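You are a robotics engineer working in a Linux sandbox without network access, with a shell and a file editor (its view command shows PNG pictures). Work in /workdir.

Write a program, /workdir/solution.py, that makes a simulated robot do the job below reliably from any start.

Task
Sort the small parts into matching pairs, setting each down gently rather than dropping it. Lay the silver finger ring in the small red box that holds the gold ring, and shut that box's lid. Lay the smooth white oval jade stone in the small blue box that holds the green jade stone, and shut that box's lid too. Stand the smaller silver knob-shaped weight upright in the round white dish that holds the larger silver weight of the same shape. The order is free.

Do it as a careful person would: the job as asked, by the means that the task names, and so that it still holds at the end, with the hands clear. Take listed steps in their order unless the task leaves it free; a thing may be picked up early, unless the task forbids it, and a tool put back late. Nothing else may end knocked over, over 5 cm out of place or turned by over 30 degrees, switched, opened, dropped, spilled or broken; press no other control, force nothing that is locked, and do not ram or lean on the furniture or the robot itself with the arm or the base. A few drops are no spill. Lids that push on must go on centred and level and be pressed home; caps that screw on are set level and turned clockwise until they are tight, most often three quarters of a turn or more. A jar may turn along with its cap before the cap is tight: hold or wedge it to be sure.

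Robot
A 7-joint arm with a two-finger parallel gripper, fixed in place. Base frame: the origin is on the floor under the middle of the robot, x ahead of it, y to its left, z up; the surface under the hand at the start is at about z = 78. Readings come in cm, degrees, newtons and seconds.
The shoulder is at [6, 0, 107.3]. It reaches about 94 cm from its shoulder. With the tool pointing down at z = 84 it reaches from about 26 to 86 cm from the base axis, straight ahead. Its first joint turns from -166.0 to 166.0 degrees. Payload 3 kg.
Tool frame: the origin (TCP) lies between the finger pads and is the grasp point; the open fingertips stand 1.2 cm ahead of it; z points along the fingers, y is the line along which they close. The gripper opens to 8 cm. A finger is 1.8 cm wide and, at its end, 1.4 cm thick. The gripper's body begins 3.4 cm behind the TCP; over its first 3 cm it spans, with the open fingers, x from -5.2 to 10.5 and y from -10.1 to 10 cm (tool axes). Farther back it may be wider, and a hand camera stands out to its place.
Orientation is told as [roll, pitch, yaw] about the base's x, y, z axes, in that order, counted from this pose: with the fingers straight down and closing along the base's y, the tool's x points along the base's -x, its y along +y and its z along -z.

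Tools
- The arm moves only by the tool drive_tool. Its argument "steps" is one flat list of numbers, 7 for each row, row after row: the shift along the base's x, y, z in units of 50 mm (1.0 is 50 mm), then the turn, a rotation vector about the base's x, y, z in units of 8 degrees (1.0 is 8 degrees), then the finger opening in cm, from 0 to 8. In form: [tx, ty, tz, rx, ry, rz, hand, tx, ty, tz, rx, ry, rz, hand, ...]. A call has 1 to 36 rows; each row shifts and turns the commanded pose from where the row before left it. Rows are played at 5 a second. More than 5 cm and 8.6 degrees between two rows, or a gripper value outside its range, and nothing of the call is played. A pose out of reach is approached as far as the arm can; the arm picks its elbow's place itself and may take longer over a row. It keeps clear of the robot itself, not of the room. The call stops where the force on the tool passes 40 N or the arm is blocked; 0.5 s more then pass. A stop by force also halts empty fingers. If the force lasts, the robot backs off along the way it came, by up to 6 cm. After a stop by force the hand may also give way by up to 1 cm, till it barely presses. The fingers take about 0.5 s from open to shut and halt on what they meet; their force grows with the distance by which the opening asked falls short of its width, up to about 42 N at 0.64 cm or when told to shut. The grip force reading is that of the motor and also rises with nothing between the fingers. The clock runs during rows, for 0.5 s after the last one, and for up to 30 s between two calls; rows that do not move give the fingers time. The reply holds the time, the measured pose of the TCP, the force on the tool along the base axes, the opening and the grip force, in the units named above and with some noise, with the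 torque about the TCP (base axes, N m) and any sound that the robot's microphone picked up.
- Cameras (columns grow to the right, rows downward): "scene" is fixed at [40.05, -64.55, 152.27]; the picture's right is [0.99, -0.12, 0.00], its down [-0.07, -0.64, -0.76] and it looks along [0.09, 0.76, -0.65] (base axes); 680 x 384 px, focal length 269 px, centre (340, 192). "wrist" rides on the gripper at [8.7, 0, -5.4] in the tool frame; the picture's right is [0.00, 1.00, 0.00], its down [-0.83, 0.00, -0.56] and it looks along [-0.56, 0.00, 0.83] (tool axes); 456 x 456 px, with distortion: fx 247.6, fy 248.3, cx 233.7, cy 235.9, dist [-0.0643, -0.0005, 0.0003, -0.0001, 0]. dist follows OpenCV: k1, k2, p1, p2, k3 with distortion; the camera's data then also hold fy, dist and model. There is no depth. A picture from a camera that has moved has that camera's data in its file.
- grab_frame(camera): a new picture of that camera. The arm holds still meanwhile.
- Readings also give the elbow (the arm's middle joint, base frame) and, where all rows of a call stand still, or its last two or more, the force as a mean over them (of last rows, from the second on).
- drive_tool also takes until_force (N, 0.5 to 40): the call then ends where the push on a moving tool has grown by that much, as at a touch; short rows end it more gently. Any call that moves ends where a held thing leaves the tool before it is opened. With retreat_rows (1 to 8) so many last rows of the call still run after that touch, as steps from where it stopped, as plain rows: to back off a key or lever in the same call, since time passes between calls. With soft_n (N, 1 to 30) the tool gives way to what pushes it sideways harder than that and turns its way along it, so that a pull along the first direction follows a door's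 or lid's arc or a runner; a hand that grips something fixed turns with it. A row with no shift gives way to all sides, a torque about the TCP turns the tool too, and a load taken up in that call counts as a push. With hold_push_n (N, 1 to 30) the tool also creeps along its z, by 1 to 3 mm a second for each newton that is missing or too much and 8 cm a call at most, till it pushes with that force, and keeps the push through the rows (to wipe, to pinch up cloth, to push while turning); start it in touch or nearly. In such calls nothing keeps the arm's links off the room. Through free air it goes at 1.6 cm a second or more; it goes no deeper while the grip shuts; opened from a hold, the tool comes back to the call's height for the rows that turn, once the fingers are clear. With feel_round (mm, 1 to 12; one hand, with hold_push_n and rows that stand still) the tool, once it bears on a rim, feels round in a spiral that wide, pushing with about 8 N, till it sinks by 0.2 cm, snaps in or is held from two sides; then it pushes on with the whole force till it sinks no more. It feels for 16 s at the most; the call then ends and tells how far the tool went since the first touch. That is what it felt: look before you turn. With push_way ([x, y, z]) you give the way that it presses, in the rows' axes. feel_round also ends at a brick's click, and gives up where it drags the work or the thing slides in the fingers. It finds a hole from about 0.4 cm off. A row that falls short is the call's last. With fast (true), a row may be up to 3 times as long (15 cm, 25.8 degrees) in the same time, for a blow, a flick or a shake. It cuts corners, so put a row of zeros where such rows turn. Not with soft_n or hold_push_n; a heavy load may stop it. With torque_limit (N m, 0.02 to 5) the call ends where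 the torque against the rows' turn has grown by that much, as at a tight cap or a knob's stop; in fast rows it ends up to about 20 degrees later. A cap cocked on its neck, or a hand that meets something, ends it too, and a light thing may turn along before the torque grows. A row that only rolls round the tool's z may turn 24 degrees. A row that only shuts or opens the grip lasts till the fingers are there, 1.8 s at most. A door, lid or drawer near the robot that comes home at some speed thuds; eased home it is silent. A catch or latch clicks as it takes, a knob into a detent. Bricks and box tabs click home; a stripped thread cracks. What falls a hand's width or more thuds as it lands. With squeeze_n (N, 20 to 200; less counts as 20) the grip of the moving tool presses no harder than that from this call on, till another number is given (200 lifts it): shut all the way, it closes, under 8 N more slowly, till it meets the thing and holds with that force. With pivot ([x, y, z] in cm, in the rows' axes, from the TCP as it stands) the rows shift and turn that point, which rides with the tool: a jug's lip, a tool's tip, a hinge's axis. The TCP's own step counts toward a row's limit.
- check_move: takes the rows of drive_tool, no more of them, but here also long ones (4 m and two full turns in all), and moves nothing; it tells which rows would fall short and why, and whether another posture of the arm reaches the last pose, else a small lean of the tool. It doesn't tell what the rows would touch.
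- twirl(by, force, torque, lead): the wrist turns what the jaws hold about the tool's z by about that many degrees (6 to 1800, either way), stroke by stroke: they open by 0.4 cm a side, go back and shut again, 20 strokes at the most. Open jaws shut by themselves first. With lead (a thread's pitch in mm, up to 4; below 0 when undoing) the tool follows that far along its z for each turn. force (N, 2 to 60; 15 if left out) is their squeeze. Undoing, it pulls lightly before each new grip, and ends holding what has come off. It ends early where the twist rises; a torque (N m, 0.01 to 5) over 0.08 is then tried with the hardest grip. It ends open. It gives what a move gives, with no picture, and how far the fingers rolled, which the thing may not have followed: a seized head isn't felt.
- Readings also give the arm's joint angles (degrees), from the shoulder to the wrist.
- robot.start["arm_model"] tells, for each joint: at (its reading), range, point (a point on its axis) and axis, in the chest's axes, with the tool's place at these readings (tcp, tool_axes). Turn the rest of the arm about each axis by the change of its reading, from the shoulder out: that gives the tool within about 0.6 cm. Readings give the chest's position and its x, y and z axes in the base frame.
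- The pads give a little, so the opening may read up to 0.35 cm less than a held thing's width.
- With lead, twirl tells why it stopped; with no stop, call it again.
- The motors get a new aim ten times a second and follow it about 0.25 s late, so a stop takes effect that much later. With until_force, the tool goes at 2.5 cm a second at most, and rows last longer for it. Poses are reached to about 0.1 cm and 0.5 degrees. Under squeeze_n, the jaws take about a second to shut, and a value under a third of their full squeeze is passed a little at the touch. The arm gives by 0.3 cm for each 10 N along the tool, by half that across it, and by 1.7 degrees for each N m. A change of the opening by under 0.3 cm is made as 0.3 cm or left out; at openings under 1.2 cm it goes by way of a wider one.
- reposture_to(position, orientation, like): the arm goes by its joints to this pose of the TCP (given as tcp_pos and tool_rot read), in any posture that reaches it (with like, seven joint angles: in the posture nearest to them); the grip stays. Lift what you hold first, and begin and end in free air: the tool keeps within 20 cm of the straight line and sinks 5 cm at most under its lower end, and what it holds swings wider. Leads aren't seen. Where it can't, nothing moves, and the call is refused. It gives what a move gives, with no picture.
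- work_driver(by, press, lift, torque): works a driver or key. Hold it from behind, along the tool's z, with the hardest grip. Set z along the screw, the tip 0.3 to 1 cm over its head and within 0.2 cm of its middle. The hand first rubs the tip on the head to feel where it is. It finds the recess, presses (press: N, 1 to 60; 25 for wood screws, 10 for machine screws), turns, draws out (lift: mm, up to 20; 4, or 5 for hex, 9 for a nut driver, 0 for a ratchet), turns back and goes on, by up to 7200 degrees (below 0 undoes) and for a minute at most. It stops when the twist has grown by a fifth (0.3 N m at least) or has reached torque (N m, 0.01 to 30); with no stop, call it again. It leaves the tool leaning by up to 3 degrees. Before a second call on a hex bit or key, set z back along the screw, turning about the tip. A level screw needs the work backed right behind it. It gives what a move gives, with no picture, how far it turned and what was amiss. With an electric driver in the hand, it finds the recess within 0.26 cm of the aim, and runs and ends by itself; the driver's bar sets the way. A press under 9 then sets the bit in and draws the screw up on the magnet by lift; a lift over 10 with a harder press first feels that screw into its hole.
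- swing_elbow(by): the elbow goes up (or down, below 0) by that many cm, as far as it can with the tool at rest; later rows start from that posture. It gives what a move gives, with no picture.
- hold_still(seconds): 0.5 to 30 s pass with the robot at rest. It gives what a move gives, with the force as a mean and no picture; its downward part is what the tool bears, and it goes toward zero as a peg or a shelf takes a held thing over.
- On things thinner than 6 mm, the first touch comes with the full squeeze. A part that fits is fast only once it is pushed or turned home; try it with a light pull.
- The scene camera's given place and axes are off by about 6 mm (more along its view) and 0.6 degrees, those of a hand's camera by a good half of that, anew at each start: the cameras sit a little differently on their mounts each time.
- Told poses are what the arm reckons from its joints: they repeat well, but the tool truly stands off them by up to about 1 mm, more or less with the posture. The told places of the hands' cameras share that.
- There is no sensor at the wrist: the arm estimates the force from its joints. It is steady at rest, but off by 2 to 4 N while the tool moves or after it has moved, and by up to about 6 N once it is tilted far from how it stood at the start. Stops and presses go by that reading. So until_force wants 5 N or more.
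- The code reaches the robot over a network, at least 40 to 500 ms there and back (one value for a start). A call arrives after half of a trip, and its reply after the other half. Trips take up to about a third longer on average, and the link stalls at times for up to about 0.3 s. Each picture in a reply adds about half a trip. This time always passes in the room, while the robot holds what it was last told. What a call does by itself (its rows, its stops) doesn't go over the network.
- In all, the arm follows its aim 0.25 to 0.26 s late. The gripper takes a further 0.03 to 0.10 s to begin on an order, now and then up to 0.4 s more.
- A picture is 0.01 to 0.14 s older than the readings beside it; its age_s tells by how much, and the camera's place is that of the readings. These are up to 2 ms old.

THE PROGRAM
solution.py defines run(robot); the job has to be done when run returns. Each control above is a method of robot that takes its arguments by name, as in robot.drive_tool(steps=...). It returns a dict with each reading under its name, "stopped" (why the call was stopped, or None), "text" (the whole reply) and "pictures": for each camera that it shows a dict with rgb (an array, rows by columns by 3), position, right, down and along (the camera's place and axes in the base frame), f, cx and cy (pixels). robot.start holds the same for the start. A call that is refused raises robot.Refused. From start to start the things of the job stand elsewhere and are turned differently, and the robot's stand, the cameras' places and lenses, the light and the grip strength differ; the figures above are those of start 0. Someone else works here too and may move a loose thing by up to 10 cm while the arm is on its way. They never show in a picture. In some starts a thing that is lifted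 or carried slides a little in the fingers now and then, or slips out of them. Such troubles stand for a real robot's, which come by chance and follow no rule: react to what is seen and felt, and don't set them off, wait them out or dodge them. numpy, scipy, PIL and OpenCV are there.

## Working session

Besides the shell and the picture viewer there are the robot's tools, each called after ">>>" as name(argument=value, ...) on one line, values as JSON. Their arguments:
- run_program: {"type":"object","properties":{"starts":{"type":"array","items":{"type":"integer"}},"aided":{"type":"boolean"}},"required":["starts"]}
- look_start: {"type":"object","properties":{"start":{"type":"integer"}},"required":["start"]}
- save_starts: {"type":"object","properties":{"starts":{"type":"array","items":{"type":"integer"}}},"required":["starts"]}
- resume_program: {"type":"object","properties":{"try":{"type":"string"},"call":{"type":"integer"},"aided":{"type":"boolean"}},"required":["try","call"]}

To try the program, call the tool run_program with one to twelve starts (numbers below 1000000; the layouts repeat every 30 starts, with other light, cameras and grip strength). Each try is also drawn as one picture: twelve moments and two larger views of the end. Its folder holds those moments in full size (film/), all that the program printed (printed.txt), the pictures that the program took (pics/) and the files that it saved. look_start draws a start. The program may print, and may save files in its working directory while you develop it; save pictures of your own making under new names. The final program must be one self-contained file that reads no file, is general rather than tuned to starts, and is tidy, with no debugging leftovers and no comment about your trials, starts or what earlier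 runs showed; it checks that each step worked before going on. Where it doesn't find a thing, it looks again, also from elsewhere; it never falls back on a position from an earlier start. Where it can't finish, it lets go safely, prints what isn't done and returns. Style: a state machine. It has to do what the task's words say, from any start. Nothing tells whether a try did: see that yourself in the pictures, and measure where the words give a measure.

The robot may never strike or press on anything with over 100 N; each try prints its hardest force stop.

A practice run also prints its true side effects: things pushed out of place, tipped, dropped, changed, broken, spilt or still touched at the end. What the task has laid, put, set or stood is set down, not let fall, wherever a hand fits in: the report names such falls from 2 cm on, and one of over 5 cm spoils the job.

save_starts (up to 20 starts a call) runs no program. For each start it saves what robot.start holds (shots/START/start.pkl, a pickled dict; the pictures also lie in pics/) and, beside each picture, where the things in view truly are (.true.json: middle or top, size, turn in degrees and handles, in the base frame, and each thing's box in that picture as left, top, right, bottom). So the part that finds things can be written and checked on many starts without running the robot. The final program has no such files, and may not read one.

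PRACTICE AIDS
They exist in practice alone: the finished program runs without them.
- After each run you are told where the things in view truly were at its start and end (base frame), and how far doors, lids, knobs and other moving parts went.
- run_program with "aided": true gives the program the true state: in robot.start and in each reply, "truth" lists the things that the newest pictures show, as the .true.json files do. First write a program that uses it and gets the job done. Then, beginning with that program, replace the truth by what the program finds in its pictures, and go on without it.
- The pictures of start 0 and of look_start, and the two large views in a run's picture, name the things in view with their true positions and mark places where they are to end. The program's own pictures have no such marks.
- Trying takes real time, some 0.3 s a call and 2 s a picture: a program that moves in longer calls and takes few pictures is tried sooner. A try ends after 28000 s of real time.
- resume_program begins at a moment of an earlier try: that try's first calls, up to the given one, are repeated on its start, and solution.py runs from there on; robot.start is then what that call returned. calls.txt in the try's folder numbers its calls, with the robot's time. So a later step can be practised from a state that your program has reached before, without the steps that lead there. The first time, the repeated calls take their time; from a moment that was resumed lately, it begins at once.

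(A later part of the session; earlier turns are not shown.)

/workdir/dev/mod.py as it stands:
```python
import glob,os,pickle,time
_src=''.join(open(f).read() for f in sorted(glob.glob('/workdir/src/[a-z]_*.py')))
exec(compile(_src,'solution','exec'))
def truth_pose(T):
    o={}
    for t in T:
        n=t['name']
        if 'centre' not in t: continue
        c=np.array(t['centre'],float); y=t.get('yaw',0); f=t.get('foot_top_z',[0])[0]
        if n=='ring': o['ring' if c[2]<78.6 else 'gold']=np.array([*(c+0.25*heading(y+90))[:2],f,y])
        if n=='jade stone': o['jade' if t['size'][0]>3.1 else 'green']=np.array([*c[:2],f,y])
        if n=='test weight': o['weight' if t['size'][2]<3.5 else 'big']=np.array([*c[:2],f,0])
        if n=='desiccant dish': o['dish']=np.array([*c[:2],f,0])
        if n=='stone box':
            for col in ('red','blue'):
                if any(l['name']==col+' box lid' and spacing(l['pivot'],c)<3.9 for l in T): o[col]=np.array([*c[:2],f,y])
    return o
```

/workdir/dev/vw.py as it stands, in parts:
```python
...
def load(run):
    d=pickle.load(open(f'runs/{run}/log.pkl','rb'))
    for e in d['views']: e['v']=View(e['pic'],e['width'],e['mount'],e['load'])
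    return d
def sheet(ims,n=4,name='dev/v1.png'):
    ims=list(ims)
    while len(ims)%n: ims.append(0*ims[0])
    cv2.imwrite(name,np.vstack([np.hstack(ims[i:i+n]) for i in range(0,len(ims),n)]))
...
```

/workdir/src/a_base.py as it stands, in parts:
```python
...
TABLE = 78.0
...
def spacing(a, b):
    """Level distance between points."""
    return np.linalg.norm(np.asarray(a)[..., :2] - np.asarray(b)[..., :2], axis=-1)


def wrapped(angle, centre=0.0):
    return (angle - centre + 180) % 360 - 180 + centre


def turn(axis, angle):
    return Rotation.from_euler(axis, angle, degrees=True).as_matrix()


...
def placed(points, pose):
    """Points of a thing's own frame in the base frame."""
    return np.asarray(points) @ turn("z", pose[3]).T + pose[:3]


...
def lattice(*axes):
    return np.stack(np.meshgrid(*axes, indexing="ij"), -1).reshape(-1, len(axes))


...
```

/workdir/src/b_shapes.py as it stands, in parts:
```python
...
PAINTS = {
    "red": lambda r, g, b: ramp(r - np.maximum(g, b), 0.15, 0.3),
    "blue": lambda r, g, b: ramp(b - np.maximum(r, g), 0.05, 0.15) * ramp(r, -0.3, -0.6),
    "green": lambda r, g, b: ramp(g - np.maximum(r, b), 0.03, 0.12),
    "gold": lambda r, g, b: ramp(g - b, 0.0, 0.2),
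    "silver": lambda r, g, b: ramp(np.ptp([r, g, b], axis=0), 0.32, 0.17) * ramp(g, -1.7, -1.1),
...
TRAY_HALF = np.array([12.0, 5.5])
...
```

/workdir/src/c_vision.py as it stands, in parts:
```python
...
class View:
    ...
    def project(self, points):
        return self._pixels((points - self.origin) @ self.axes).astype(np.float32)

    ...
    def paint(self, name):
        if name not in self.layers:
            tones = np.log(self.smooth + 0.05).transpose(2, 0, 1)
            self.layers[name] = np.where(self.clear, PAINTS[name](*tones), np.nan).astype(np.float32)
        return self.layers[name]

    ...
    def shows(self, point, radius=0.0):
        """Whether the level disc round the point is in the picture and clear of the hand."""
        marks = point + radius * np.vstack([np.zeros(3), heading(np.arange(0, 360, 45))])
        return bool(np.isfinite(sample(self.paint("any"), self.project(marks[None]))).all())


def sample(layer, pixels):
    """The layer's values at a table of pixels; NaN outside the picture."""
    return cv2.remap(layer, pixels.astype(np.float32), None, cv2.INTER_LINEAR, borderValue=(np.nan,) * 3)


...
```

```bash
cd /workdir && cat src/g_job.py; cat dev/ed.py dev/build.sh dev/lg.sh dev/hook.py
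```

```text
# ---------------------------------------------------------------- the job

MAX_SETBACKS = 6      # for each pairing
PAD_GIVE = 0.3        # the opening reads this much less than a held stone's width
NEAR_BASE = 33        # the tool's distance from the shoulder while the bench is not yet known


class Sorter:
    """The state machine. Each state is a method that returns the next state, or None at the end."""

    def __init__(self, robot):
        self.arm, self.scene = Arm(robot), Scene()
        self.job = None              # the pairing at hand
        self.grasp = None            # the tool pose at which the held part was taken

    def run(self):
        state = self.survey
        while state:
            try:
                state = state()
            except Setback as setback:
                print(f"{state.__name__}: {setback}")
                state = self.after_setback(state)

    def after_setback(self, state):
        if state == self.finish:
            return None
        if self.job is None:
            return self.finish
        self.job.setbacks += 1
        return self.recover if self.job.setbacks < MAX_SETBACKS + 3 else self.finish

    # ------------------------------------------------------------ states

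    def survey(self):
        """Finds the bench, then looks it over from its edge and from above."""
        arm, scene = self.arm, self.scene
        bearing, views = azimuth(arm.pose), []
        arm.move(np.array([*raised(SHOULDER, arm.pose[2]) + NEAR_BASE * heading(bearing), *arm.pose[3:]]))
        for offset in (-35, 0, 35):
            self.swing_to(np.clip(bearing, -65, 65) + offset)
            views.append(arm.look())
        scene.edge = bench_edge(views)
        self.swing_to(azimuth(self.edge_stations(-22)[0]))
        front = self.look_from(self.edge_stations(-22))
        calibrate(views + front, arm.mount)
        if not all([scene.find(holder, front) for holder in scene.holders]):
            front = self.look_from(self.edge_stations(-66)[::-1])
            for holder in scene.holders:
                scene.find(holder, front)
        scene.note_fixtures(front)
        above = self.look_from_above(23, 0)
        calibrate(views + front + above, arm.mount)
        self.take_stock(front + above)
        return self.choose

    def choose(self):
        """Takes up the pairing that is easiest now; shutting a lid often clears the way for another."""
        jobs = [job for job in self.scene.pairings if not job.done and job.setbacks < MAX_SETBACKS]
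        if not jobs:
            return self.finish
        self.job = min(jobs, key=lambda job: (not job.inside, self.difficulty(job) + 4 * job.setbacks))
        if self.job.holder.pose is None or (self.job.part.pose is None and not self.job.inside):
            return self.seek
        return self.shut if self.job.inside else self.pick

    def seek(self):
        """Looks the bench over again, from other places each time."""
        depth, yaw = ((16, 35), (28, -35), (10, 0))[self.job.setbacks % 3]
        self.take_stock(self.look_from_above(depth, yaw))
        for thing in (self.job.holder, self.job.part):
            if thing.pose is None:
                raise Setback(f"the {thing.name} is not to be seen")
        return self.choose

    def pick(self):
        arm, part = self.arm, self.job.part
        plan = self.approach(part, lambda: self.plan_pick(self.job))
        if part.shape.grips[0][1] > 0:
            if arm.feel(plan.pose):
                raise Setback(f"the fingers met something beside the {part.name}")
        else:
            self.touch_down(plan.pose, part)
        arm.grip(0)
        if not part.shape.widths[0] < arm.width < part.shape.widths[1]:
            arm.grip(plan.opening)
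            raise Setback(f"the jaws did not close on the {part.name}")
        self.grasp = arm.pose
        arm.load, part.pose = held_points(part, arm.pose, arm.width), None
        arm.rise(CRUISE)
        self.check_load()
        return self.place

    def place(self):
        arm, job = self.arm, self.job
        plan = self.approach(job.holder, lambda: self.plan_place(job, arm.load, round(self.grasp[4])))
        touched = arm.feel(plan.pose - [0, 0, 0 if job.has_lid else 0.7, 0, 0], pace=0.25)
        self.check_load()
        if touched and arm.pose[2] > plan.pose[2] + 1.0:
            raise Setback(f"the {job.part.name} met something above the {job.holder.name}")
        self.let_go()
        return self.verify

    def verify(self):
        """Looks into the holder for the part."""
        job, used = self.job, []
        for _ in range(3):
            view = self.look_at(job.holder.pose, used)
            lookalike = None if job.has_lid else job.mate.pose
            if self.locate(job.holder, view) and self.scene.find_inside(job.part, job.holder, view, lookalike):
                job.inside = True
                return self.choose
        raise Setback(f"the {job.part.name} is not in the {job.holder.name}")

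    def shut(self):
        """Pushes the lid over from behind and presses it until the catch clicks."""
        arm, box = self.arm, self.job.holder
        self.job.part.pose = self.job.mate.pose = None
        plan = self.approach(box, lambda: self.planner().lid_push(box))
        path, clicks = lid_path(box, plan.pose), arm.clicks
        if arm.feel(path[0], pace=0.5):
            raise Setback(f"the fingers met something behind the {box.name}")
        arm.feel(*path[1:], force=10, pace=0.5)
        for force in (14, 22, 30):
            if arm.clicks == clicks and spacing(arm.pose, path[-1]) < 1:
                arm.feel(raised(path[-1], path[-1][2] - 2), force=force, pace=0.1)
        latched = arm.clicks > clicks
        arm.rise(CRUISE)
        arm.grip(8)
        if not self.scene.refit(box, [self.look_at(box.pose, [])], box.shapes):
            self.look_around(box, box.pose)
        if box.shape.tilt > 0 or not latched:
            raise Setback(f"the lid of the {box.name} is not home")
        self.job.shut = True
        return self.choose

    def recover(self):
        """Gets clear after a setback and works out what has become of the part."""
        arm, job = self.arm, self.job
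        lost_at = arm.pose if arm.load is not None and arm.width < job.part.shape.widths[0] else None
        arm.rise(CRUISE)
        if lost_at is not None:
            arm.load = None
            if job.holder.pose is not None and spacing(lost_at, job.holder.pose) < 6:
                return self.verify
            self.look_around(job.part, lost_at)
        elif arm.load is not None:
            return self.place if job.setbacks % 2 and job.holder.pose is not None else self.put_back
        return self.choose

    def put_back(self):
        """Sets the held part down where it was taken."""
        self.travel(raised(self.grasp, CRUISE))
        self.arm.feel(self.grasp - [0, 0, 0.2, 0, 0], pace=0.5)
        self.let_go()
        self.look_around(self.job.part, self.grasp)
        return self.choose

    def finish(self):
        for job in self.scene.pairings:
            if not job.inside:
                print(f"Not done: the {job.part.name} is not in the {job.holder.name}.")
            if job.has_lid and not job.shut:
                print(f"Not done: the {job.holder.name} is not shut.")
        if self.arm.load is not None:
            self.arm.feel(raised(self.arm.pose, TABLE))
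            self.let_go()
        self.arm.rise(CRUISE + 4)

    # ------------------------------------------------------------ looking

    def station(self, along, depth, yaw, lean):
        edge = self.scene.edge
        return tool_pose(placed([along, depth, 21], edge), edge[3] + 90 + yaw, lean)

    def swing_to(self, bearing):
        """Goes round the robot's own base, where the room is sure to be free."""
        for yaw in span(azimuth(self.arm.pose), bearing, 36)[1:]:
            self.arm.reposture(tool_pose(raised(SHOULDER, TABLE + 34) + NEAR_BASE * heading(yaw), yaw, 5))

    def edge_stations(self, first):
        """A row of places over the bench's front edge, where nothing stands."""
        depth = max(0, NEAR_BASE - spacing(self.scene.edge, SHOULDER))
        stations = [self.station(along, depth, 0, 10) for along in np.arange(first, 70.0)]
        return [pose for pose in stations if abs(azimuth(pose)) < 113 and posture(pose)[0][0] < 66][::11]

    def look_from(self, stations):
        views = []
        for pose in stations:
            self.arm.reposture(pose)
            views.append(self.arm.look())
        return views

    def look_from_above(self, depth, yaw):
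        """Pictures from a row of places over the stretch of bench that the holders stand on."""
        known = [self.scene.on_bench(holder.pose)[0] for holder in self.scene.holders if holder.pose is not None]
        if not known:
            raise Setback("neither the boxes nor the dish are to be seen")
        self.arm.grip(8)
        views, planner = [], self.planner()
        for index, along in enumerate(span(max(known) + 4, min(known), 11)):
            options = [self.station(along, depth - back, yaw + 25 * (-1) ** index, -15) for back in (0, 5, 10, 15)]
            options = [pose for pose in options if planner.hand_cost(pose[None])[0] < 2]
            if options:
                self.travel(options[0])
                views.append(self.arm.look())
        return views

    def take_stock(self, views):
        """Searches the pictures for whatever is still missing, and takes a close look at each likely part."""
        scene = self.scene
        for job in scene.pairings:
            if job.holder.pose is None:
                scene.find(job.holder, views, shapes=job.holder.shapes[:2])
            if job.holder.pose is not None and not job.inside:
                scene.find_inside(job.mate, job.holder, min(views, key=lambda v: spacing(v.origin, job.holder.pose)))
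        for part in [job.part for job in scene.pairings if not job.inside and job.part.pose is None]:
            tried = []
            for merit, pose, _ in scene.sightings(part, views, part.shapes):
                if merit < 0.45 or len(tried) == 4 or part.pose is not None:
                    break
                if all(spacing(pose, other) > 5 for other in tried) and self.planner().vantage(pose, []).cost < 20:
                    tried.append(pose)
                    scene.find(part, [self.look_at(pose, [])], near=pose, shapes=part.shapes)

    def look_at(self, point, used):
        plan = self.planner().vantage(point[:3], used)
        if plan.pose is None:
            raise Setback("there is no place to look from")
        if self.arm.load is None:
            self.arm.rise(CRUISE)
            self.arm.grip(8)
        self.travel(plan.pose)
        view = self.arm.look()
        used.append(view.origin)
        return view

    def look_around(self, thing, point, used=()):
        """Searches for the thing near the point, from several sides."""
        thing.pose, used = None, list(used)
        for shapes in (None, None, thing.shapes):
            if self.scene.find(thing, [self.look_at(point, used)], point, shapes):
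                return
        raise Setback(f"the {thing.name} is gone")

    def locate(self, thing, view):
        """Updates the thing's pose; False if the arm had to go and look for it."""
        if self.scene.refit(thing, [view]):
            return True
        self.look_around(thing, thing.pose)
        return False

    # ------------------------------------------------------------ planning and moving

    def planner(self):
        return Planner(self.scene, self.arm.pose)

    def difficulty(self, job):
        if job.inside or job.holder.pose is None or job.part.pose is None:
            return 0 if job.inside else 1000
        return min(self.plan_pick(job).cost, 500) + (0 if job.has_lid else 12)

    def plan_pick(self, job):
        """The grasp that is best together with the set-down that follows from it."""
        planner, best, easiest = self.planner(), Plan(np.inf, None), np.inf
        for grasp in sorted(planner.grasp(job.part, lean, grip) for lean in LEANS for grip in job.part.shape.grips):
            if grasp.pose is not None and (best.pose is None or grasp.cost + easiest - 1 < best.cost):
                after = self.plan_place(job, held_points(job.part, grasp.pose), round(grasp.pose[4]), planner).cost
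                easiest = min(easiest, after)
                best = min(best, Plan(grasp.cost + after, grasp.pose, grasp.opening))
        return best

    def plan_place(self, job, load, lean, planner=None):
        """A flat part may be let go of a little tilted; the weight keeps the lean it was taken with."""
        planner = planner or self.planner()
        plans = []
        for other in {lean, 5 * round(lean / 10), 5} if job.has_lid else {lean, lean + int(np.sign(lean)) * 5}:
            plans.append(planner.release(job.holder, load, other, level=not job.has_lid))
            plans[-1].cost += 0.1 * abs(other - lean)
        return min(plans)

    def travel(self, goal):
        if self.arm.pose[2] < CRUISE - 0.5:
            self.arm.rise(CRUISE)
        self.arm.cruise(*self.planner().route(goal))

    def hover(self, thing, plan):
        if plan.pose is None:
            raise Setback(f"there is no room for the hand at the {thing.name}")
        self.travel(raised(plan.pose, CRUISE))

    def approach(self, thing, make_plan):
        """Brings the tool to just above the planned pose, making sure on the way that the thing has not moved."""
        arm, doubted = self.arm, None
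        for _ in range(6):
            self.hover(thing, make_plan())
            view = arm.look()
            if not self.locate(thing, view):
                continue
            if arm.load is not None:
                self.scene.find_inside(self.job.mate, thing, view)
            plan = make_plan()
            self.hover(thing, plan)
            if arm.load is None:
                arm.grip(plan.opening)
            if arm.feel(raised(plan.pose, min(plan.pose[2] + CLOSE_LOOK, CRUISE)), force=8, pace=0.5):
                raise Setback(f"the hand met something above the {thing.name}")
            if self.scene.still_there(thing, arm.look()) or (doubted is not None and spacing(doubted, thing.pose) < 0.4):
                return plan
            doubted = thing.pose
        raise Setback(f"the {thing.name} does not hold still")

    def touch_down(self, goal, part):
        """Feels for the ground beside a flat part and stops just above it."""
        arm = self.arm
        arm.move(raised(goal, goal[2] + 1.8), pace=1.0)
        arm.feel(raised(goal, goal[2] - 0.8), pace=0.15)
        ground = arm.pose[2] - tip_depth(goal[4])
        if ground > max(part.pose[2], TABLE + FLOOR) + 0.3:
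            raise Setback(f"the fingers met something beside the {part.name}")
        part.pose[2] = ground
        arm.move(raised(goal, arm.pose[2] + TIP_GAP))

    def check_load(self):
        if self.arm.width < self.job.part.shape.widths[0]:
            raise Setback(f"the {self.job.part.name} has slipped out")

    def let_go(self):
        self.arm.grip(self.arm.width + 0.7)
        self.arm.load = None
        self.arm.rise(CRUISE)


def held_points(part, tool, opening=0.0):
    """The part's points in the tool frame; an oval stone turns toward the jaws' line as far as their opening tells."""
    skew = wrapped(2 * (part.pose[3] - tool[3])) / 2 if part.shape.period == 180 else 0
    options = [(placed(part.shape.surface, part.pose - [0, 0, 0, turned]) - tool[:3]) @ tool_axes(*tool[3:])
               for turned in span(0, skew, 4)]
    points = min(options, key=lambda points: abs(np.ptp(points[:, 1]) - PAD_GIVE - opening))
    return points - [0, (points[:, 1].min() + points[:, 1].max()) / 2, 0]


def run(robot):
    Sorter(robot).run()
def sub(p,a,b):
    p='/workdir/src/'+[f for f in __import__('os').listdir('/workdir/src') if f.startswith(p+'_')][0]
    s=open(p).read(); assert s.count(a)==1,(p,s.count(a),a); open(p,'w').write(s.replace(a,b))
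def block_(p,start,end,new):
    p='/workdir/src/'+[f for f in __import__('os').listdir('/workdir/src') if f.startswith(p+'_')][0]
    s=open(p).read(); assert s.count(start)==1,(p,start); i=s.index(start); j=s.index(end,i) if end else len(s); open(p,'w').write(s[:i]+new+s[j:])
#!/bin/bash
# build.sh [hook]: concatenates src into solution.py; with "hook" the logging wrapper is appended
cd /workdir; cat src/[a-z]_*.py > solution.py
[ "$1" = hook ] && cat dev/hook.py >> solution.py
[ -n "$2" ] && cat "$2" >> solution.py
python -c "import ast;ast.parse(open('solution.py').read())"
#!/bin/bash
# compact view of a log: lg.sh run [from] [to]; hides plain moves
grep -v -e ' look ' /workdir/runs/$1/log.txt | awk '!/^   #/ || /call [0-9]+ [0-9]+ \[/ || /\[.[a-z]+[: ]/ || /stop/' | sed 's/, /,/g; s/  */ /g; s/ q3.*q7 [-0-9.]*//; s/: the force on the tool changed by as muc.*asked\?//; s/ tilt 0//;s/next - //;s/,0.0,0.0\]/]/' | cut -c1-190 | sed -n "${2:-1},${3:-400}p"


# ---- development hook: logging only
import pickle as _pickle, time as _time, traceback as _tb
_L = dict(views=[], lines=[], truth={}, state='', finds=[], extra=[])
_NAMES = {'red box': 'red', 'blue box': 'blue', 'white dish': 'dish', 'silver ring': 'ring', 'small weight': 'weight',
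          'white jade': 'jade', 'green jade': 'green', 'gold ring': 'gold', 'large weight': 'big', 'tray': 'tray'}


_KEYS = 't,tcp_pos,tool_rot,contact_force,moment,gripper_width,gripper_force,joint angles,elbow,chest position,chest axes'.split(',')


def _r(x, n=2):
    return np.round(np.array(x, float), n).tolist()


def _say(*a):
    _L['lines'].append(' '.join(str(x) for x in a))


def _truth(reply):
    T, o = reply.get('truth') or [], _L['truth']
    rings = []
    for t in T:
        n = t['name']
        if 'centre' not in t:
            continue
        c = np.array(t['centre'], float); y = t.get('yaw', 0); f = t.get('foot_top_z', [0])[0]
        if n == 'ring':
            rings.append(np.array([*(c + 0.25 * heading(y + 90))[:2], f, y]))
        if n == 'jade stone':
            o['jade' if t['size'][0] > 3.1 else 'green'] = np.array([*c[:2], f, y])
        if n == 'test weight':
            o['weight' if max(t['size']) < 3.5 else 'big'] = np.array([*c[:2], f, 0])
        if n == 'sorting tray':
            o['tray'] = np.array([*c[:2], f, y])
        if n == 'desiccant dish':
            o['dish'] = np.array([*c[:2], f, 0])
        if n == 'stone box':
            for col in ('red', 'blue'):
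                if any(l['name'] == col + ' box lid' and spacing(l['pivot'], c) < 3.9 for l in T):
                    o[col] = np.array([*c[:2], f, y])
    for p in rings:
        gold = 'red' in o and spacing(p, placed([-1.15, 0.05, 0], o['red'])) < 0.9 and p[2] < 78.6
        o['gold' if gold or ('red' not in o and p[2] > 78.3) else 'ring'] = p


def _install():
    call, look, accept, init = Arm._call, Arm.look, Scene._accept, Sorter.__init__

    def _call(self, control, **kw):
        call(self, control, **kw)
        r = self.reading
        _truth(r)
        _L['n'] = _L.get('n', 0) + 1
        _say(f"   #{_L['n']} t{r['t']:.0f}", getattr(control, '__name__', '?')[:5], len(kw.get('steps', [])) // 7, kw.get('until_force', ''), _r(r['tcp_pos']), _r(r['tool_rot'], 1),
             'F', _r(r['contact_force'], 1), 'w', r['gripper_width'], r['gripper_force'], 'q3', r['joint angles'][2], 'q7', r['joint angles'][6],
             (r['stopped'] or '')[:60], [l for l in r['text'].split('\n') if l.split(':')[0] not in _KEYS and not l.startswith(('joints allow', 'mean force', 'stopped in', 'out of reach, approached as far as the arm can: row 1'))] or '')

    def _look(self):
        r = self.robot.grab_frame(camera='wrist')
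        _truth(r)
        _L['n'] = _L.get('n', 0) + 1
        p = r['pictures']['wrist']
        _L['views'].append(dict(state=_L['state'], pic=p, width=self.width, load=self.load, truth=dict(_L['truth']), raw=r.get('truth'), pose=self.pose.copy(), mount=self.mount))
        _say(f"   #{_L['n']} look", len(_L['views']) - 1)
        return View(p, self.width, self.mount, self.load)

    def _accept(self, thing, finds):
        ok = accept(self, thing, finds)
        tp = _L['truth'].get(_NAMES[thing.name])
        top = sorted(finds, key=lambda f: -f[0])
        others = [f for f in top[1:] if spacing(f[1], top[0][1]) > 1.5 or f[2].tilt != top[0][2].tilt]
        err = ''
        if top and tp is not None:
            e = top[0][1] - tp
            e[3] = (e[3] + top[0][2].period / 2) % top[0][2].period - top[0][2].period / 2 if top[0][2].period else 0
            err = _r(e)
        _say('  find', thing.name, 'OK' if ok else 'NO', *([round(float(top[0][0] * top[0][2].least), 2), 'tilt', top[0][2].tilt, _r(top[0][1])] if top else []),
             'next', round(float(others[0][0] * others[0][2].least), 2) if others else '-', 'err', err)
        return ok

    def _init(self, robot):
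        _truth(robot.start)
        init(self, robot)
        _L['sorter'] = self

    Arm._call, Arm.look, Scene._accept, Sorter.__init__ = _call, _look, _accept, _init

    def wrap(name):
        f = getattr(Sorter, name)

        @functools.wraps(f)
        def g(self):
            _L['state'] = name
            _say('==', name, self.job.part.name if self.job else '', 'cpu', round(_time.process_time() - _L['t0']))
            try:
                return f(self)
            except Setback as e:
                _say('!! SETBACK', name, e)
                raise
        setattr(Sorter, name, g)

    for name in [n for n in 'survey choose seek pick place verify shut recover put_back finish review'.split() if hasattr(Sorter, n)]:
        wrap(name)

    still = Scene.still_there

    def _still(self, thing, view):
        ok = still(self, thing, view)
        score, pose = fit(thing.shape, [view], thing.pose, 1.0, 0)
        _say('  still', thing.name, ok, round(float(score), 2), _r(pose - thing.pose)[:2])
        return ok
    Scene.still_there = _still
    approach = Sorter.approach

    def _approach(self, thing, make_plan):
        def logged():
            plan = make_plan()
            _say('  plan', round(float(plan.cost), 2), None if plan.pose is None else _r(plan.pose), plan.opening)
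            return plan
        return approach(self, thing, logged)
    Sorter.approach = _approach


def run(robot):
    _L['t0'] = _time.process_time()
    _install()
    try:
        Sorter(robot).run()
    except Exception:
        _say(_tb.format_exc())
        print(_tb.format_exc()[-600:])
    s = _L.pop('sorter')
    open('log.txt', 'w').write('\n'.join(_L['lines']))
    _pickle.dump(dict(views=_L['views'], edge=s.scene.edge, fixtures=s.scene.fixtures.astype(np.float32)), open('log.pkl', 'wb'))
```

```bash
cd /workdir && cat dev/t28.py dev/vw.py dev/t22.py; ls runs shots dev; nproc
```

```text
import sys,re; sys.path.insert(0,'dev')
from vw import *
ims=[]; sh=tray_shape()
for run in sys.argv[1:]:
    d=load(run); L=open(f'runs/{run}/log.txt').read(); i=int(re.findall(r'look (\d+)',L[:L.index('find tray')])[-1])
    e=d['views'][i]; p=e['truth']['tray']; v=e['v']; s,q=fit(sh,[v],p,0.5,0)
    im=cv2.resize(full(e,i,1.0),None,fx=1.0,fy=1.0); cv2.putText(im,f'{s:.2f} {(q-p).round(2)}',(3,30),0,0.5,(0,255,255))
    for u in v.project(placed(block((-12,12),(-5.5,5.5),(1.2,1.2),99),p)): cv2.circle(im,tuple(np.int32(u)),2,(0,0,255),-1)
    ims.append(im)
sheet(ims,3)
import sys; sys.path.insert(0,'dev')
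from t9 import *
def load(run):
    d=pickle.load(open(f'runs/{run}/log.pkl','rb'))
    for e in d['views']: e['v']=View(e['pic'],e['width'],e['mount'],e['load'])
    return d
def sheet(ims,n=4,name='dev/v1.png'):
    ims=list(ims)
    while len(ims)%n: ims.append(0*ims[0])
    cv2.imwrite(name,np.vstack([np.hstack(ims[i:i+n]) for i in range(0,len(ims),n)]))
def full(e,i,S=0.8):
    v=e['v']; im=v.rgb[:,:,::-1].astype(float); im=np.uint8(255*np.clip(im/np.percentile(im,99.5),0,1)**0.75).copy()
    c,_=cv2.findContours(np.uint8(~v.clear),cv2.RETR_LIST,cv2.CHAIN_APPROX_NONE); cv2.drawContours(im,c,-1,(0,200,0),1)
    im=cv2.resize(im,None,fx=S,fy=S,interpolation=cv2.INTER_AREA); cv2.putText(im,f"{i} {e['state']}",(3,14),0,0.5,(0,255,255)); return im
if __name__=='__main__':
    d=load(sys.argv[1]); idx=[int(a) for a in sys.argv[2:]]
    sheet([full(d['views'][i],i) for i in idx])
import sys; sys.path.insert(0,'dev')
from vw import *
d=load(sys.argv[1]); ims=[]
for a in sys.argv[2:]:
    i,k,w=a.split(':'); e=d['views'][int(i)]; p=e['truth'][k]
    im=overlay(e['v'],[],p[:3]+UP,float(w),360); cv2.putText(im,f'{i} {k}',(3,14),0,0.5,(0,255,255)); ims.append(im)
sheet(ims)
dev:
build.sh
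cam.py
collect.py
ed.py
hook.py
lg.sh
lib0.py
lib1.py
mod.py
mont.py
mount009_1.npy
mount009_14.npy
mount009_17.npy
mount1.npy
plan30.py
sc0.png
sc1.png
sc2.png
sc3.png
sc4.png
sheet.py
showlog.py
t1.py
t10.py
t11.py
t12.py
t13.py
t14.py
t15.py
t16.py
t17.py
t18.py
t19.py
t2.py
t20.py
t21.py
t22.py
t23.py
t24.py
t25.py
t26.py
t27.py
t28.py
t3.py
t4.py
t5.py
t6.py
t7.py
t8.py
t9.py
tab.py
tab2.py
tab3.py
v1.png
v2.png
vw.py
x1.py
x2.py

runs:
002_start1
004_start1
005_start1
006_start1
007_start1
008_start0
009_start1
009_start12
009_start14
009_start17
009_start19
009_start21
010_start19
011_start3
012_start3
013_start3
014_start3
015_start3
016_start3
017_start3
018_start0
018_start12
018_start17
019_start21
019_start30
019_start42
020_start30
021_start30
022_start30
023_start30
024_start30

shots:
0
1
10
11
12
13
14
15
16
17
18
19
2
20
21
22
23
24
25
26
27
28
29
3
4
5
6
7
8
9
2
```

View /workdir/dev/v1.png

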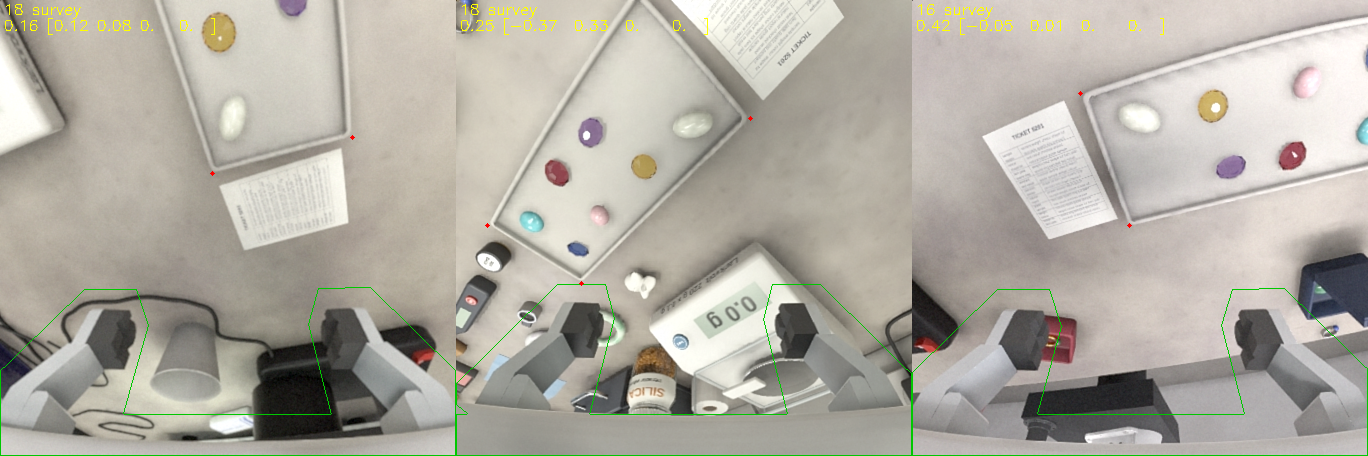

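```bash
cd /workdir && dev/build.sh && cat dev/t9.py | head -40; python - <<'E'
import json
for n in (0,17):
    T=json.load(open(f'/workdir/shots/{n}/pics/000_scene.true.json'))
    T=T if isinstance(T,list) else T.get('things',T)
    for t in T:
        if 'tray' in t['name'] or 'jade' in t['name']: print(t)
E
```

```text
import sys; sys.path.insert(0,'dev')
from mod import *
SH={'red':box_shape('red',105),'blue':box_shape('blue',105),'dish':dish_shape(),'ring':ring_shape('silver','sapphire'),'weight':weight_shape(1),'jade':jade_shape((3.2,1.9,1.1),'white',0.02),'green':jade_shape((3,2.2,1),'green',0.15),'gold':ring_shape('gold','green'),'big':weight_shape(1.24)}
SH['green'].ground='blue'; SH['gold'].ground='red'; SH['big'].ground='any'
def overlay(v,shapes,c,w,N=400):
    uv=v.project(np.asarray(c,float)); h=max(np.linalg.norm(v.project(c+w*e)-uv) for e in np.eye(3)); S=N/2/h
    M=np.array([[S,0,N/2-S*uv[0]],[0,S,N/2-S*uv[1]]]); im=cv2.warpAffine(v.rgb[:,:,::-1],M,(N,N),flags=cv2.INTER_CUBIC)
    im=np.uint8(255*np.clip(im/max(np.percentile(im,99),1),0,1)**0.7)
    for sh,p in shapes:
        for so,*_ in sh.solids:
            hull=cv2.convexHull(v.project(placed(so,p)))[:,0]*S+M[:,2]
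            cv2.polylines(im,[np.int32(hull*16)],True,(0,255,255),1,cv2.LINE_AA,4)
    return im
if __name__=='__main__':
  ims=[]
  for s,L in ((1,(('box',0,'blue',8),('box',1,'red',8),('box_low',0,'green',4),('box_low',1,'gold',3),('ring_low',0,'ring',2),('weight_low',0,'weight',2.7),('dish_low',0,'dish',6),('jade_low',0,'jade',2.5))),(17,(('front',4,'blue',8),('dish_low',0,'big',3.3),('dish_low',0,'weight',2.7),('top',1,'dish',6)))):
    log,T=pickle.load(open(f'runs/009_start{s}/log.pkl','rb')); tp=truth_pose(T); m=np.load(f'dev/mount009_{s}.npy')
    for nm,i,k,w in L:
        v=[View(p,8,m) for n,p,r in log if n==nm][i]; c=tp[k][:3]+SH[k].level*UP*0.7
        if k in('red','blue'): c=placed([[0,3,4]],tp[k])[0]
        im=overlay(v,[(SH[k],tp[k])],c,w); sc,p=fit(SH[k],[v],tp[k],0.6,15); cv2.putText(im,f'{sc:.2f} {(p-tp[k]).round(2)}',(5,390),0,0.5,(0,255,0)); ims.append(im)
  cv2.imwrite('dev/v1.png',np.vstack([np.hstack(ims[i:i+4]) for i in (0,4,8)]))
{'name': 'jade stone', 'centre': [30.4, 81.3, 78.9], 'size': [3.2, 1.9, 1.1], 'yaw': 148.0, 'tilt': 0, 'foot_top_z': [78.4, 79.5]}
{'name': 'jade stone', 'centre': [20.4, 76.3, 78.9], 'size': [3.2, 1.9, 1.1], 'yaw': 148.0, 'tilt': 0, 'foot_top_z': [78.4, 79.5], 'box': [416, 236, 428, 245]}
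{'name': 'jade stone', 'centre': [36.0, 54.0, 78.9], 'size': [3.0, 2.2, 1.0], 'yaw': 0.0, 'tilt': 0, 'foot_top_z': [78.4, 79.4], 'box': [306, 243, 316, 254]}
```

```bash
cd /workdir && cat dev/mod.py; cat > dev/t29.py <<'E'
import sys,glob; sys.path.insert(0,'dev')
from vw import *
# rectified tray views
ims=[]
for run in ['018_start0','018_start12','018_start17','019_start21','019_start30','019_start42','017_start3']:
    d=load(run)
    for i,e in enumerate(d['views']):
        if 'tray' not in e['truth']: continue
        p=e['truth']['tray']; v=e['v']; j=e['truth'].get('jade')
        if j is None or e['load'] is not None: continue
        if not v.shows(placed([-9,2,0.4],p),2) or spacing(v.origin,placed([-9,2,0.4],p))>14: continue
        g=lattice(np.arange(-14,14,0.05),np.arange(-7,7,0.05),[1.2]).reshape(560,280,3).transpose(1,0,2)[::-1]
        im=cv2.remap(v.rgb[:,:,::-1].copy(),v.project(placed(g,p)),None,cv2.INTER_CUBIC)
        im=np.uint8(255*np.clip((im/np.percentile(im,99.5)-0.4)/0.6,0,1)).copy()
        for x in (-12,12):
            for y in np.arange(-5.5,5.6,1.1): cv2.circle(im,(int((x+14)*20),int((7-y)*20)),1,(0,0,255),-1)
        for y in (-5.5,5.5):
            for x in np.arange(-12,12.1,2): cv2.circle(im,(int((x+14)*20),int((7-y)*20)),1,(0,0,255),-1)
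        cam=(v.origin-p[:3])@turn('z',p[3])
        cv2.putText(im,f"{run} {i} {e['state']} cam {cam.round(0)}",(3,14),0,0.45,(0,255,255)); ims.append(im)
print(len(ims)); 
sheet(ims[::max(1,len(ims)//12)][:12],3)
E
python dev/t29.py
```

```text
import glob,os,pickle,time
_src=''.join(open(f).read() for f in sorted(glob.glob('/workdir/src/[a-z]_*.py')))
exec(compile(_src,'solution','exec'))
def truth_pose(T):
    o={}
    for t in T:
        n=t['name']
        if 'centre' not in t: continue
        c=np.array(t['centre'],float); y=t.get('yaw',0); f=t.get('foot_top_z',[0])[0]
        if n=='ring': o['ring' if c[2]<78.6 else 'gold']=np.array([*(c+0.25*heading(y+90))[:2],f,y])
        if n=='jade stone': o['jade' if t['size'][0]>3.1 else 'green']=np.array([*c[:2],f,y])
        if n=='test weight': o['weight' if t['size'][2]<3.5 else 'big']=np.array([*c[:2],f,0])
        if n=='desiccant dish': o['dish']=np.array([*c[:2],f,0])
        if n=='stone box':
            for col in ('red','blue'):
                if any(l['name']==col+' box lid' and spacing(l['pivot'],c)<3.9 for l in T): o[col]=np.array([*c[:2],f,y])
    return o
28
```

View /workdir/dev/v1.png

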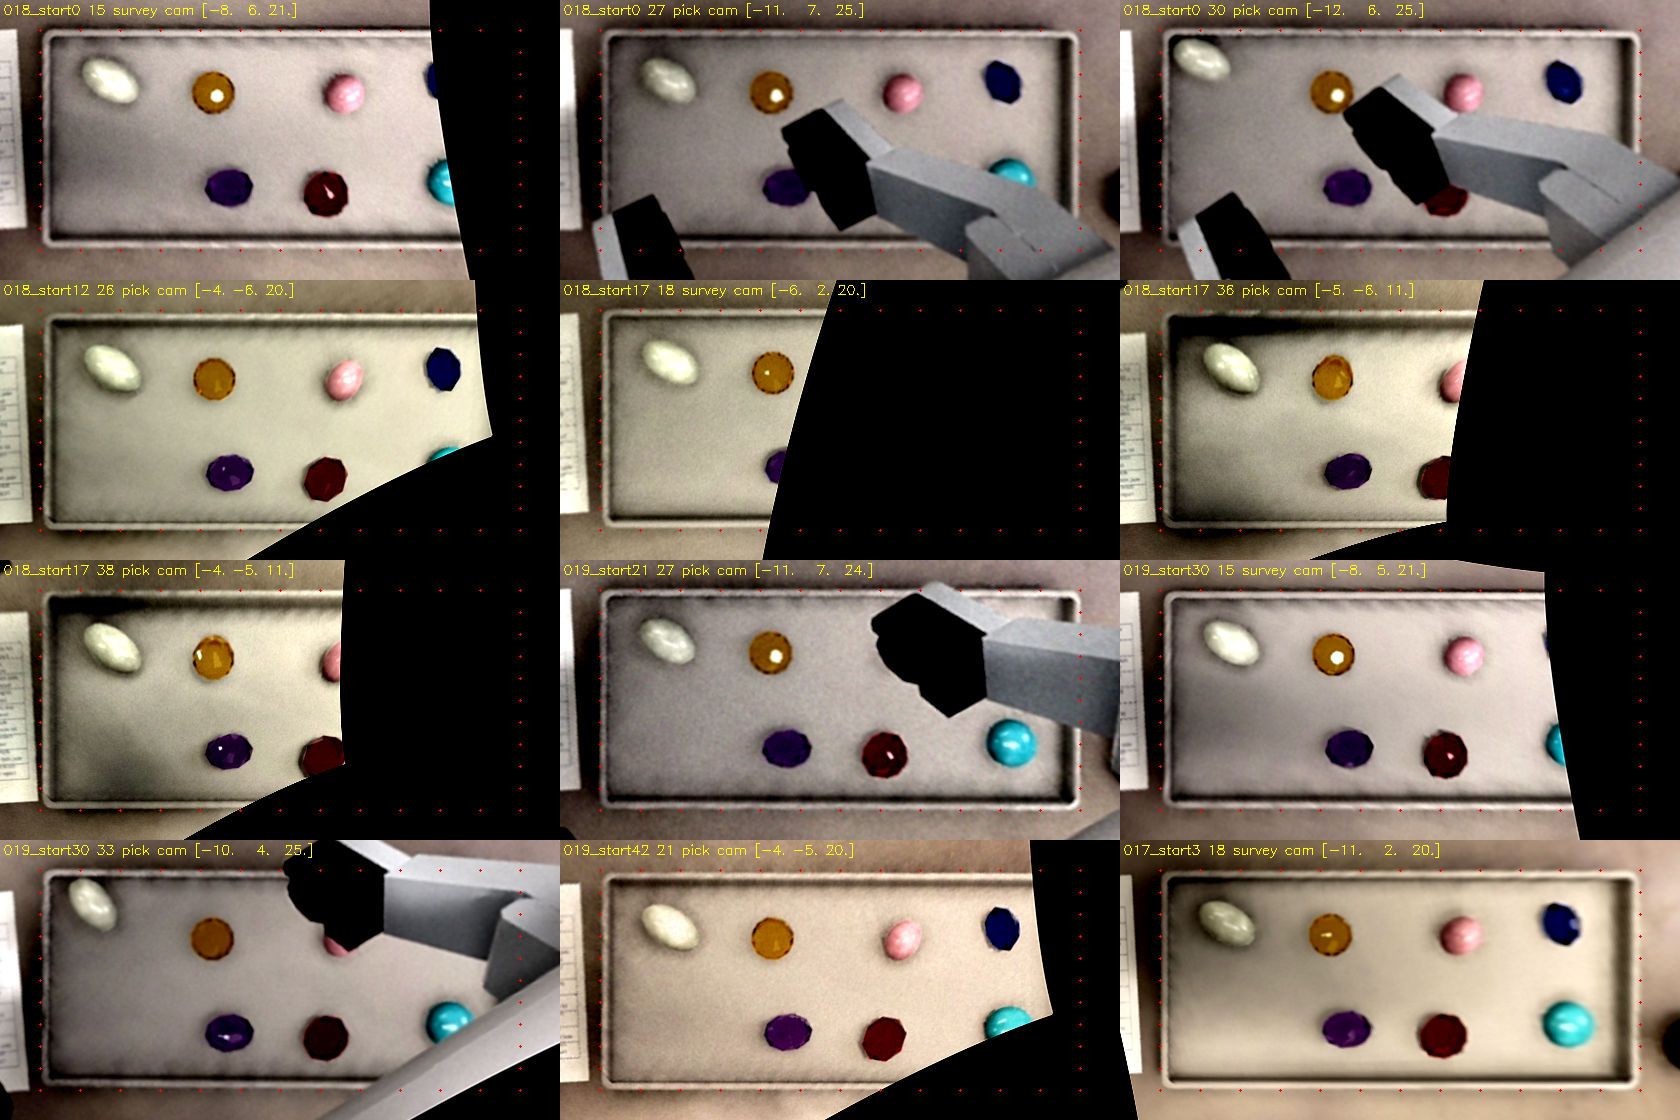

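```bash
cd /workdir && cat > dev/t30.py <<'E'
import sys,glob; sys.path.insert(0,'dev')
from vw import *
rows=[]
for run in ['018_start0','018_start12','018_start17','019_start21','019_start30','019_start42','017_start3']:
    d=load(run)
    for i,e in enumerate(d['views']):
        if 'tray' not in e['truth']: continue
        p=e['truth']['tray']; v=e['v']
        if e['load'] is not None or v.origin[2]>106: continue
        cam=(v.origin-p[:3])@turn('z',p[3])
        lum=np.where(v.clear,np.log(v.smooth.mean(2)+0.05),np.nan).astype(np.float32)
        for side,(ax,sg,H) in enumerate([(0,-1,12),(0,1,12),(1,-1,5.5),(1,1,5.5)]):
            t=np.arange(-0.9,0.5,0.02); L=4.5 if ax==0 else 11
            s=np.arange(-L,L,0.2); s=s[np.abs(s-cam[1-ax])<10]
            if len(s)<20 or abs(sg*H-cam[ax])>16: continue
            g=np.zeros((len(s),len(t),3)); g[...,ax]=sg*(H+t); g[...,1-ax]=s[:,None]; g[...,2]=1.2
            a=sample(lum,v.project(placed(g,p))); ok=np.isfinite(a).all(1)
            if ok.sum()<15: continue
            pr=a[ok].mean(0); k=12; r=pr[k:-k]-0.5*(pr[:-2*k]+pr[2*k:]); j=r.argmax()
            rows.append((side,t[k+j],sg*(sg*H-cam[ax])/(cam[2]-1.2),r[j],cam[2],pr[k+j]-pr[j],pr[k+j]-pr[j+2*k]))
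R=np.array(rows)
for side in range(4):
    r=R[R[:,0]==side]; A=np.c_[np.ones(len(r)),r[:,2]]; c=np.linalg.lstsq(A,r[:,1],rcond=None)[0]
    print(side,len(r),c.round(3),'res',np.std(A@c-r[:,1]).round(3),'slope range',r[:,2].min().round(2),r[:,2].max().round(2),'contrast in/out min',r[:,5].min().round(2),r[:,6].min().round(2),'med',np.median(r[:,5]).round(2),np.median(r[:,6]).round(2))
E
python dev/t30.py
```

```text
0 30 [-0.192 -0.083] res 0.058 slope range -0.55 0.91 contrast in/out min -0.1 0.23 med 0.17 0.34
1 7 [-0.183 -0.121] res 0.025 slope range -0.41 0.69 contrast in/out min 0.14 0.1 med 0.29 0.27
2 59 [-0.168 -0.119] res 0.063 slope range -1.87 0.6 contrast in/out min -0.06 0.05 med 0.21 0.29
3 45 [-0.185 -0.104] res 0.055 slope range -0.37 1.17 contrast in/out min -0.01 0.05 med 0.23 0.27
```

```bash
cd /workdir && cat > dev/t31.py <<'E'
import sys,glob; sys.path.insert(0,'dev')
from vw import *
PAINTS['shade']=lambda r,g,b:(r+g+b)/3
CREST=TRAY_HALF-0.18
def tray_fit(view, point, yaw, cell=0.07):
    x, y = (np.arange(-half, half, cell) for half in 2 * TRAY_HALF + 3)
    grid = placed(lattice(x, y, [1.1]), [*point[:2], TABLE, yaw]).reshape(len(x), -1, 3)
    shade = sample(view.paint("shade"), view.project(grid))
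    total = weight = 0
    for across in (0, 1):
        line = cv2.blur(shade, (7, 1) if across == 0 else (1, 7))
        before, after = (line - np.roll(line, side, across) for side in (-4, 4))
        ridge = np.tanh(K*(np.minimum(before, after) + MIX*(before + after)))
        length = round(2 * CREST[1 - across] / cell)
        box = (length, 1) if across == 0 else (1, length)
        sums = [cv2.boxFilter(layer, -1, box, normalize=False) for layer in (np.nan_to_num(ridge), np.where(np.isfinite(ridge), 1, np.float32(HID)))]
        for side in (-1, 1):
            shift = side * round(CREST[across] / cell)
            total, weight = total + np.roll(sums[0], shift, across), weight + np.roll(sums[1], shift, across)
    score = np.where((np.abs(x[:, None]) < TRAY_HALF[0] + 3) & (np.abs(y) < TRAY_HALF[1] + 3), total / weight, -1)
    best = np.unravel_index(score.argmax(), score.shape)
    return score[best], np.array([*grid[best][:2], TABLE, yaw])
K,MIX,HID=map(float,sys.argv[1:4])
for run in ['018_start0','018_start12','018_start17','019_start21','019_start30','019_start42','017_start3']:
    d=load(run); out=[]; false=[]; n=0
    for i,e in enumerate(d['views']):
        if 'tray' not in e['truth'] or 'jade' not in e['truth'] or e['load'] is not None: continue
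        p=e['truth']['tray']; v=e['v']; j=e['truth']['jade']
        if v.origin[2]>106 or v.origin[2]<93: continue
        if v.shows(j[:3],1.5) and spacing(v.origin,j)<14 and spacing(j,p)<13 and n<4:
            t=time.time(); s,q=max((tray_fit(v,j,d['edge'][3]+a) for a in np.arange(-3,3.1,1)),key=lambda f:f[0]); n+=1
            c=placed([[-12,5.5,0]],q)[0]-placed([[-12,5.5,0]],[*p[:3],wrapped(p[3],q[3]) if abs(wrapped(p[3]-q[3]))<90 else wrapped(p[3]+180,q[3])])[0]
            out.append(f'{s:.2f}{np.round(c[:2],2).tolist()}')
        elif spacing(v.origin,p)>28 and len(false)<4:
            false.append(round(float(max(tray_fit(v,v.origin,d['edge'][3]+a)[0] for a in np.arange(-3,3.1,1))),2))
    print(run,*out,'false',false)
print(time.time()-t)
E
python dev/t31.py 6 0.25 0.5
```

```text
018_start0 0.26[0.1, 0.0] 0.02[-7.93, 7.26] 0.14[-8.55, 0.36] 0.14[-8.54, 0.29] false [0.0, 0.0, 0.0, 0.0]
018_start12 0.02[-7.4, 4.27] 0.25[-16.61, 16.65] false [0.0, 0.0, 0.0, 0.0]
018_start17 0.26[-23.56, 0.07] 0.25[0.03, 0.14] 0.16[-23.39, 2.86] false [0.0, 0.0, 0.0, 0.0]
019_start21 0.26[-0.04, -0.07] 0.02[-7.79, 6.96] 0.03[-1.23, 8.03] 0.14[-8.65, -0.16] false [0.0, 0.0, 0.0, 0.0]
019_start30 0.26[0.29, -0.02] 0.01[-7.85, 7.53] 0.06[-23.93, 4.73] false [0.0, 0.0, 0.0, 0.0]
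019_start42 0.01[-7.97, 11.7] 0.25[-16.71, 16.65] false [0.0, 0.0, 0.0, 0.0]
017_start3 0.25[0.0, -0.03] 0.25[0.07, 0.04] false [0.0, 0.0, 0.0, 0.0]
0.21112751960754395
```

```bash
cd /workdir && sed -i 's/line = cv2.blur(shade, (7, 1) if across == 0 else (1, 7))/line = cv2.GaussianBlur(shade, (9, 1) if across == 0 else (1, 9), 3)/' dev/t31.py && python dev/t31.py 6 0.25 0.5;  python dev/t31.py 10 0.1 0.7
```

```text
018_start0 0.78[0.1, -0.07] 0.65[0.03, 0.0] 0.62[0.03, 0.0] 0.64[0.1, 0.0] false [0.35, 0.31, 0.34, 0.34]
018_start12 0.87[-0.03, -0.03] 0.73[0.07, -0.13] false [0.37, 0.37, 0.36, 0.36]
018_start17 0.57[0.1, 0.07] 0.72[0.03, 0.07] 0.76[0.03, 0.1] false [0.36, 0.36, 0.33, 0.32]
019_start21 0.78[-0.04, -0.07] 0.64[-0.04, -0.07] 0.43[0.03, 0.0] 0.52[0.05, -0.02] false [0.38, 0.34, 0.34, 0.34]
019_start30 0.78[0.17, -0.07] 0.62[0.1, -0.07] 0.59[0.21, 0.1] false [0.39, 0.4, 0.37, 0.36]
019_start42 0.86[-0.03, -0.03] 0.74[0.02, -0.08] false [0.36, 0.38, 0.37, 0.36]
017_start3 0.83[-0.07, -0.1] 0.71[0.0, 0.04] false [0.35, 0.35, 0.35, 0.32]
0.20021653175354004
018_start0 0.76[0.1, -0.07] 0.62[0.03, 0.0] 0.59[0.1, 0.0] 0.61[0.1, 0.0] false [0.34, 0.3, 0.32, 0.32]
018_start12 0.89[-0.03, -0.03] 0.69[0.07, -0.13] false [0.35, 0.35, 0.34, 0.33]
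018_start17 0.50[0.1, 0.07] 0.67[0.03, 0.07] 0.72[0.03, 0.1] false [0.33, 0.33, 0.32, 0.3]
019_start21 0.75[0.03, -0.07] 0.61[-0.04, -0.07] 0.36[-0.04, -0.07] 0.47[0.05, -0.02] false [0.36, 0.32, 0.32, 0.32]
019_start30 0.75[0.17, -0.14] 0.57[0.1, -0.07] 0.53[0.21, 0.1] false [0.35, 0.36, 0.36, 0.34]
019_start42 0.87[-0.03, -0.03] 0.71[0.02, -0.08] false [0.35, 0.36, 0.34, 0.34]
017_start3 0.85[-0.07, -0.1] 0.66[0.0, 0.04] false [0.33, 0.33, 0.31, 0.29]
0.19670391082763672
```

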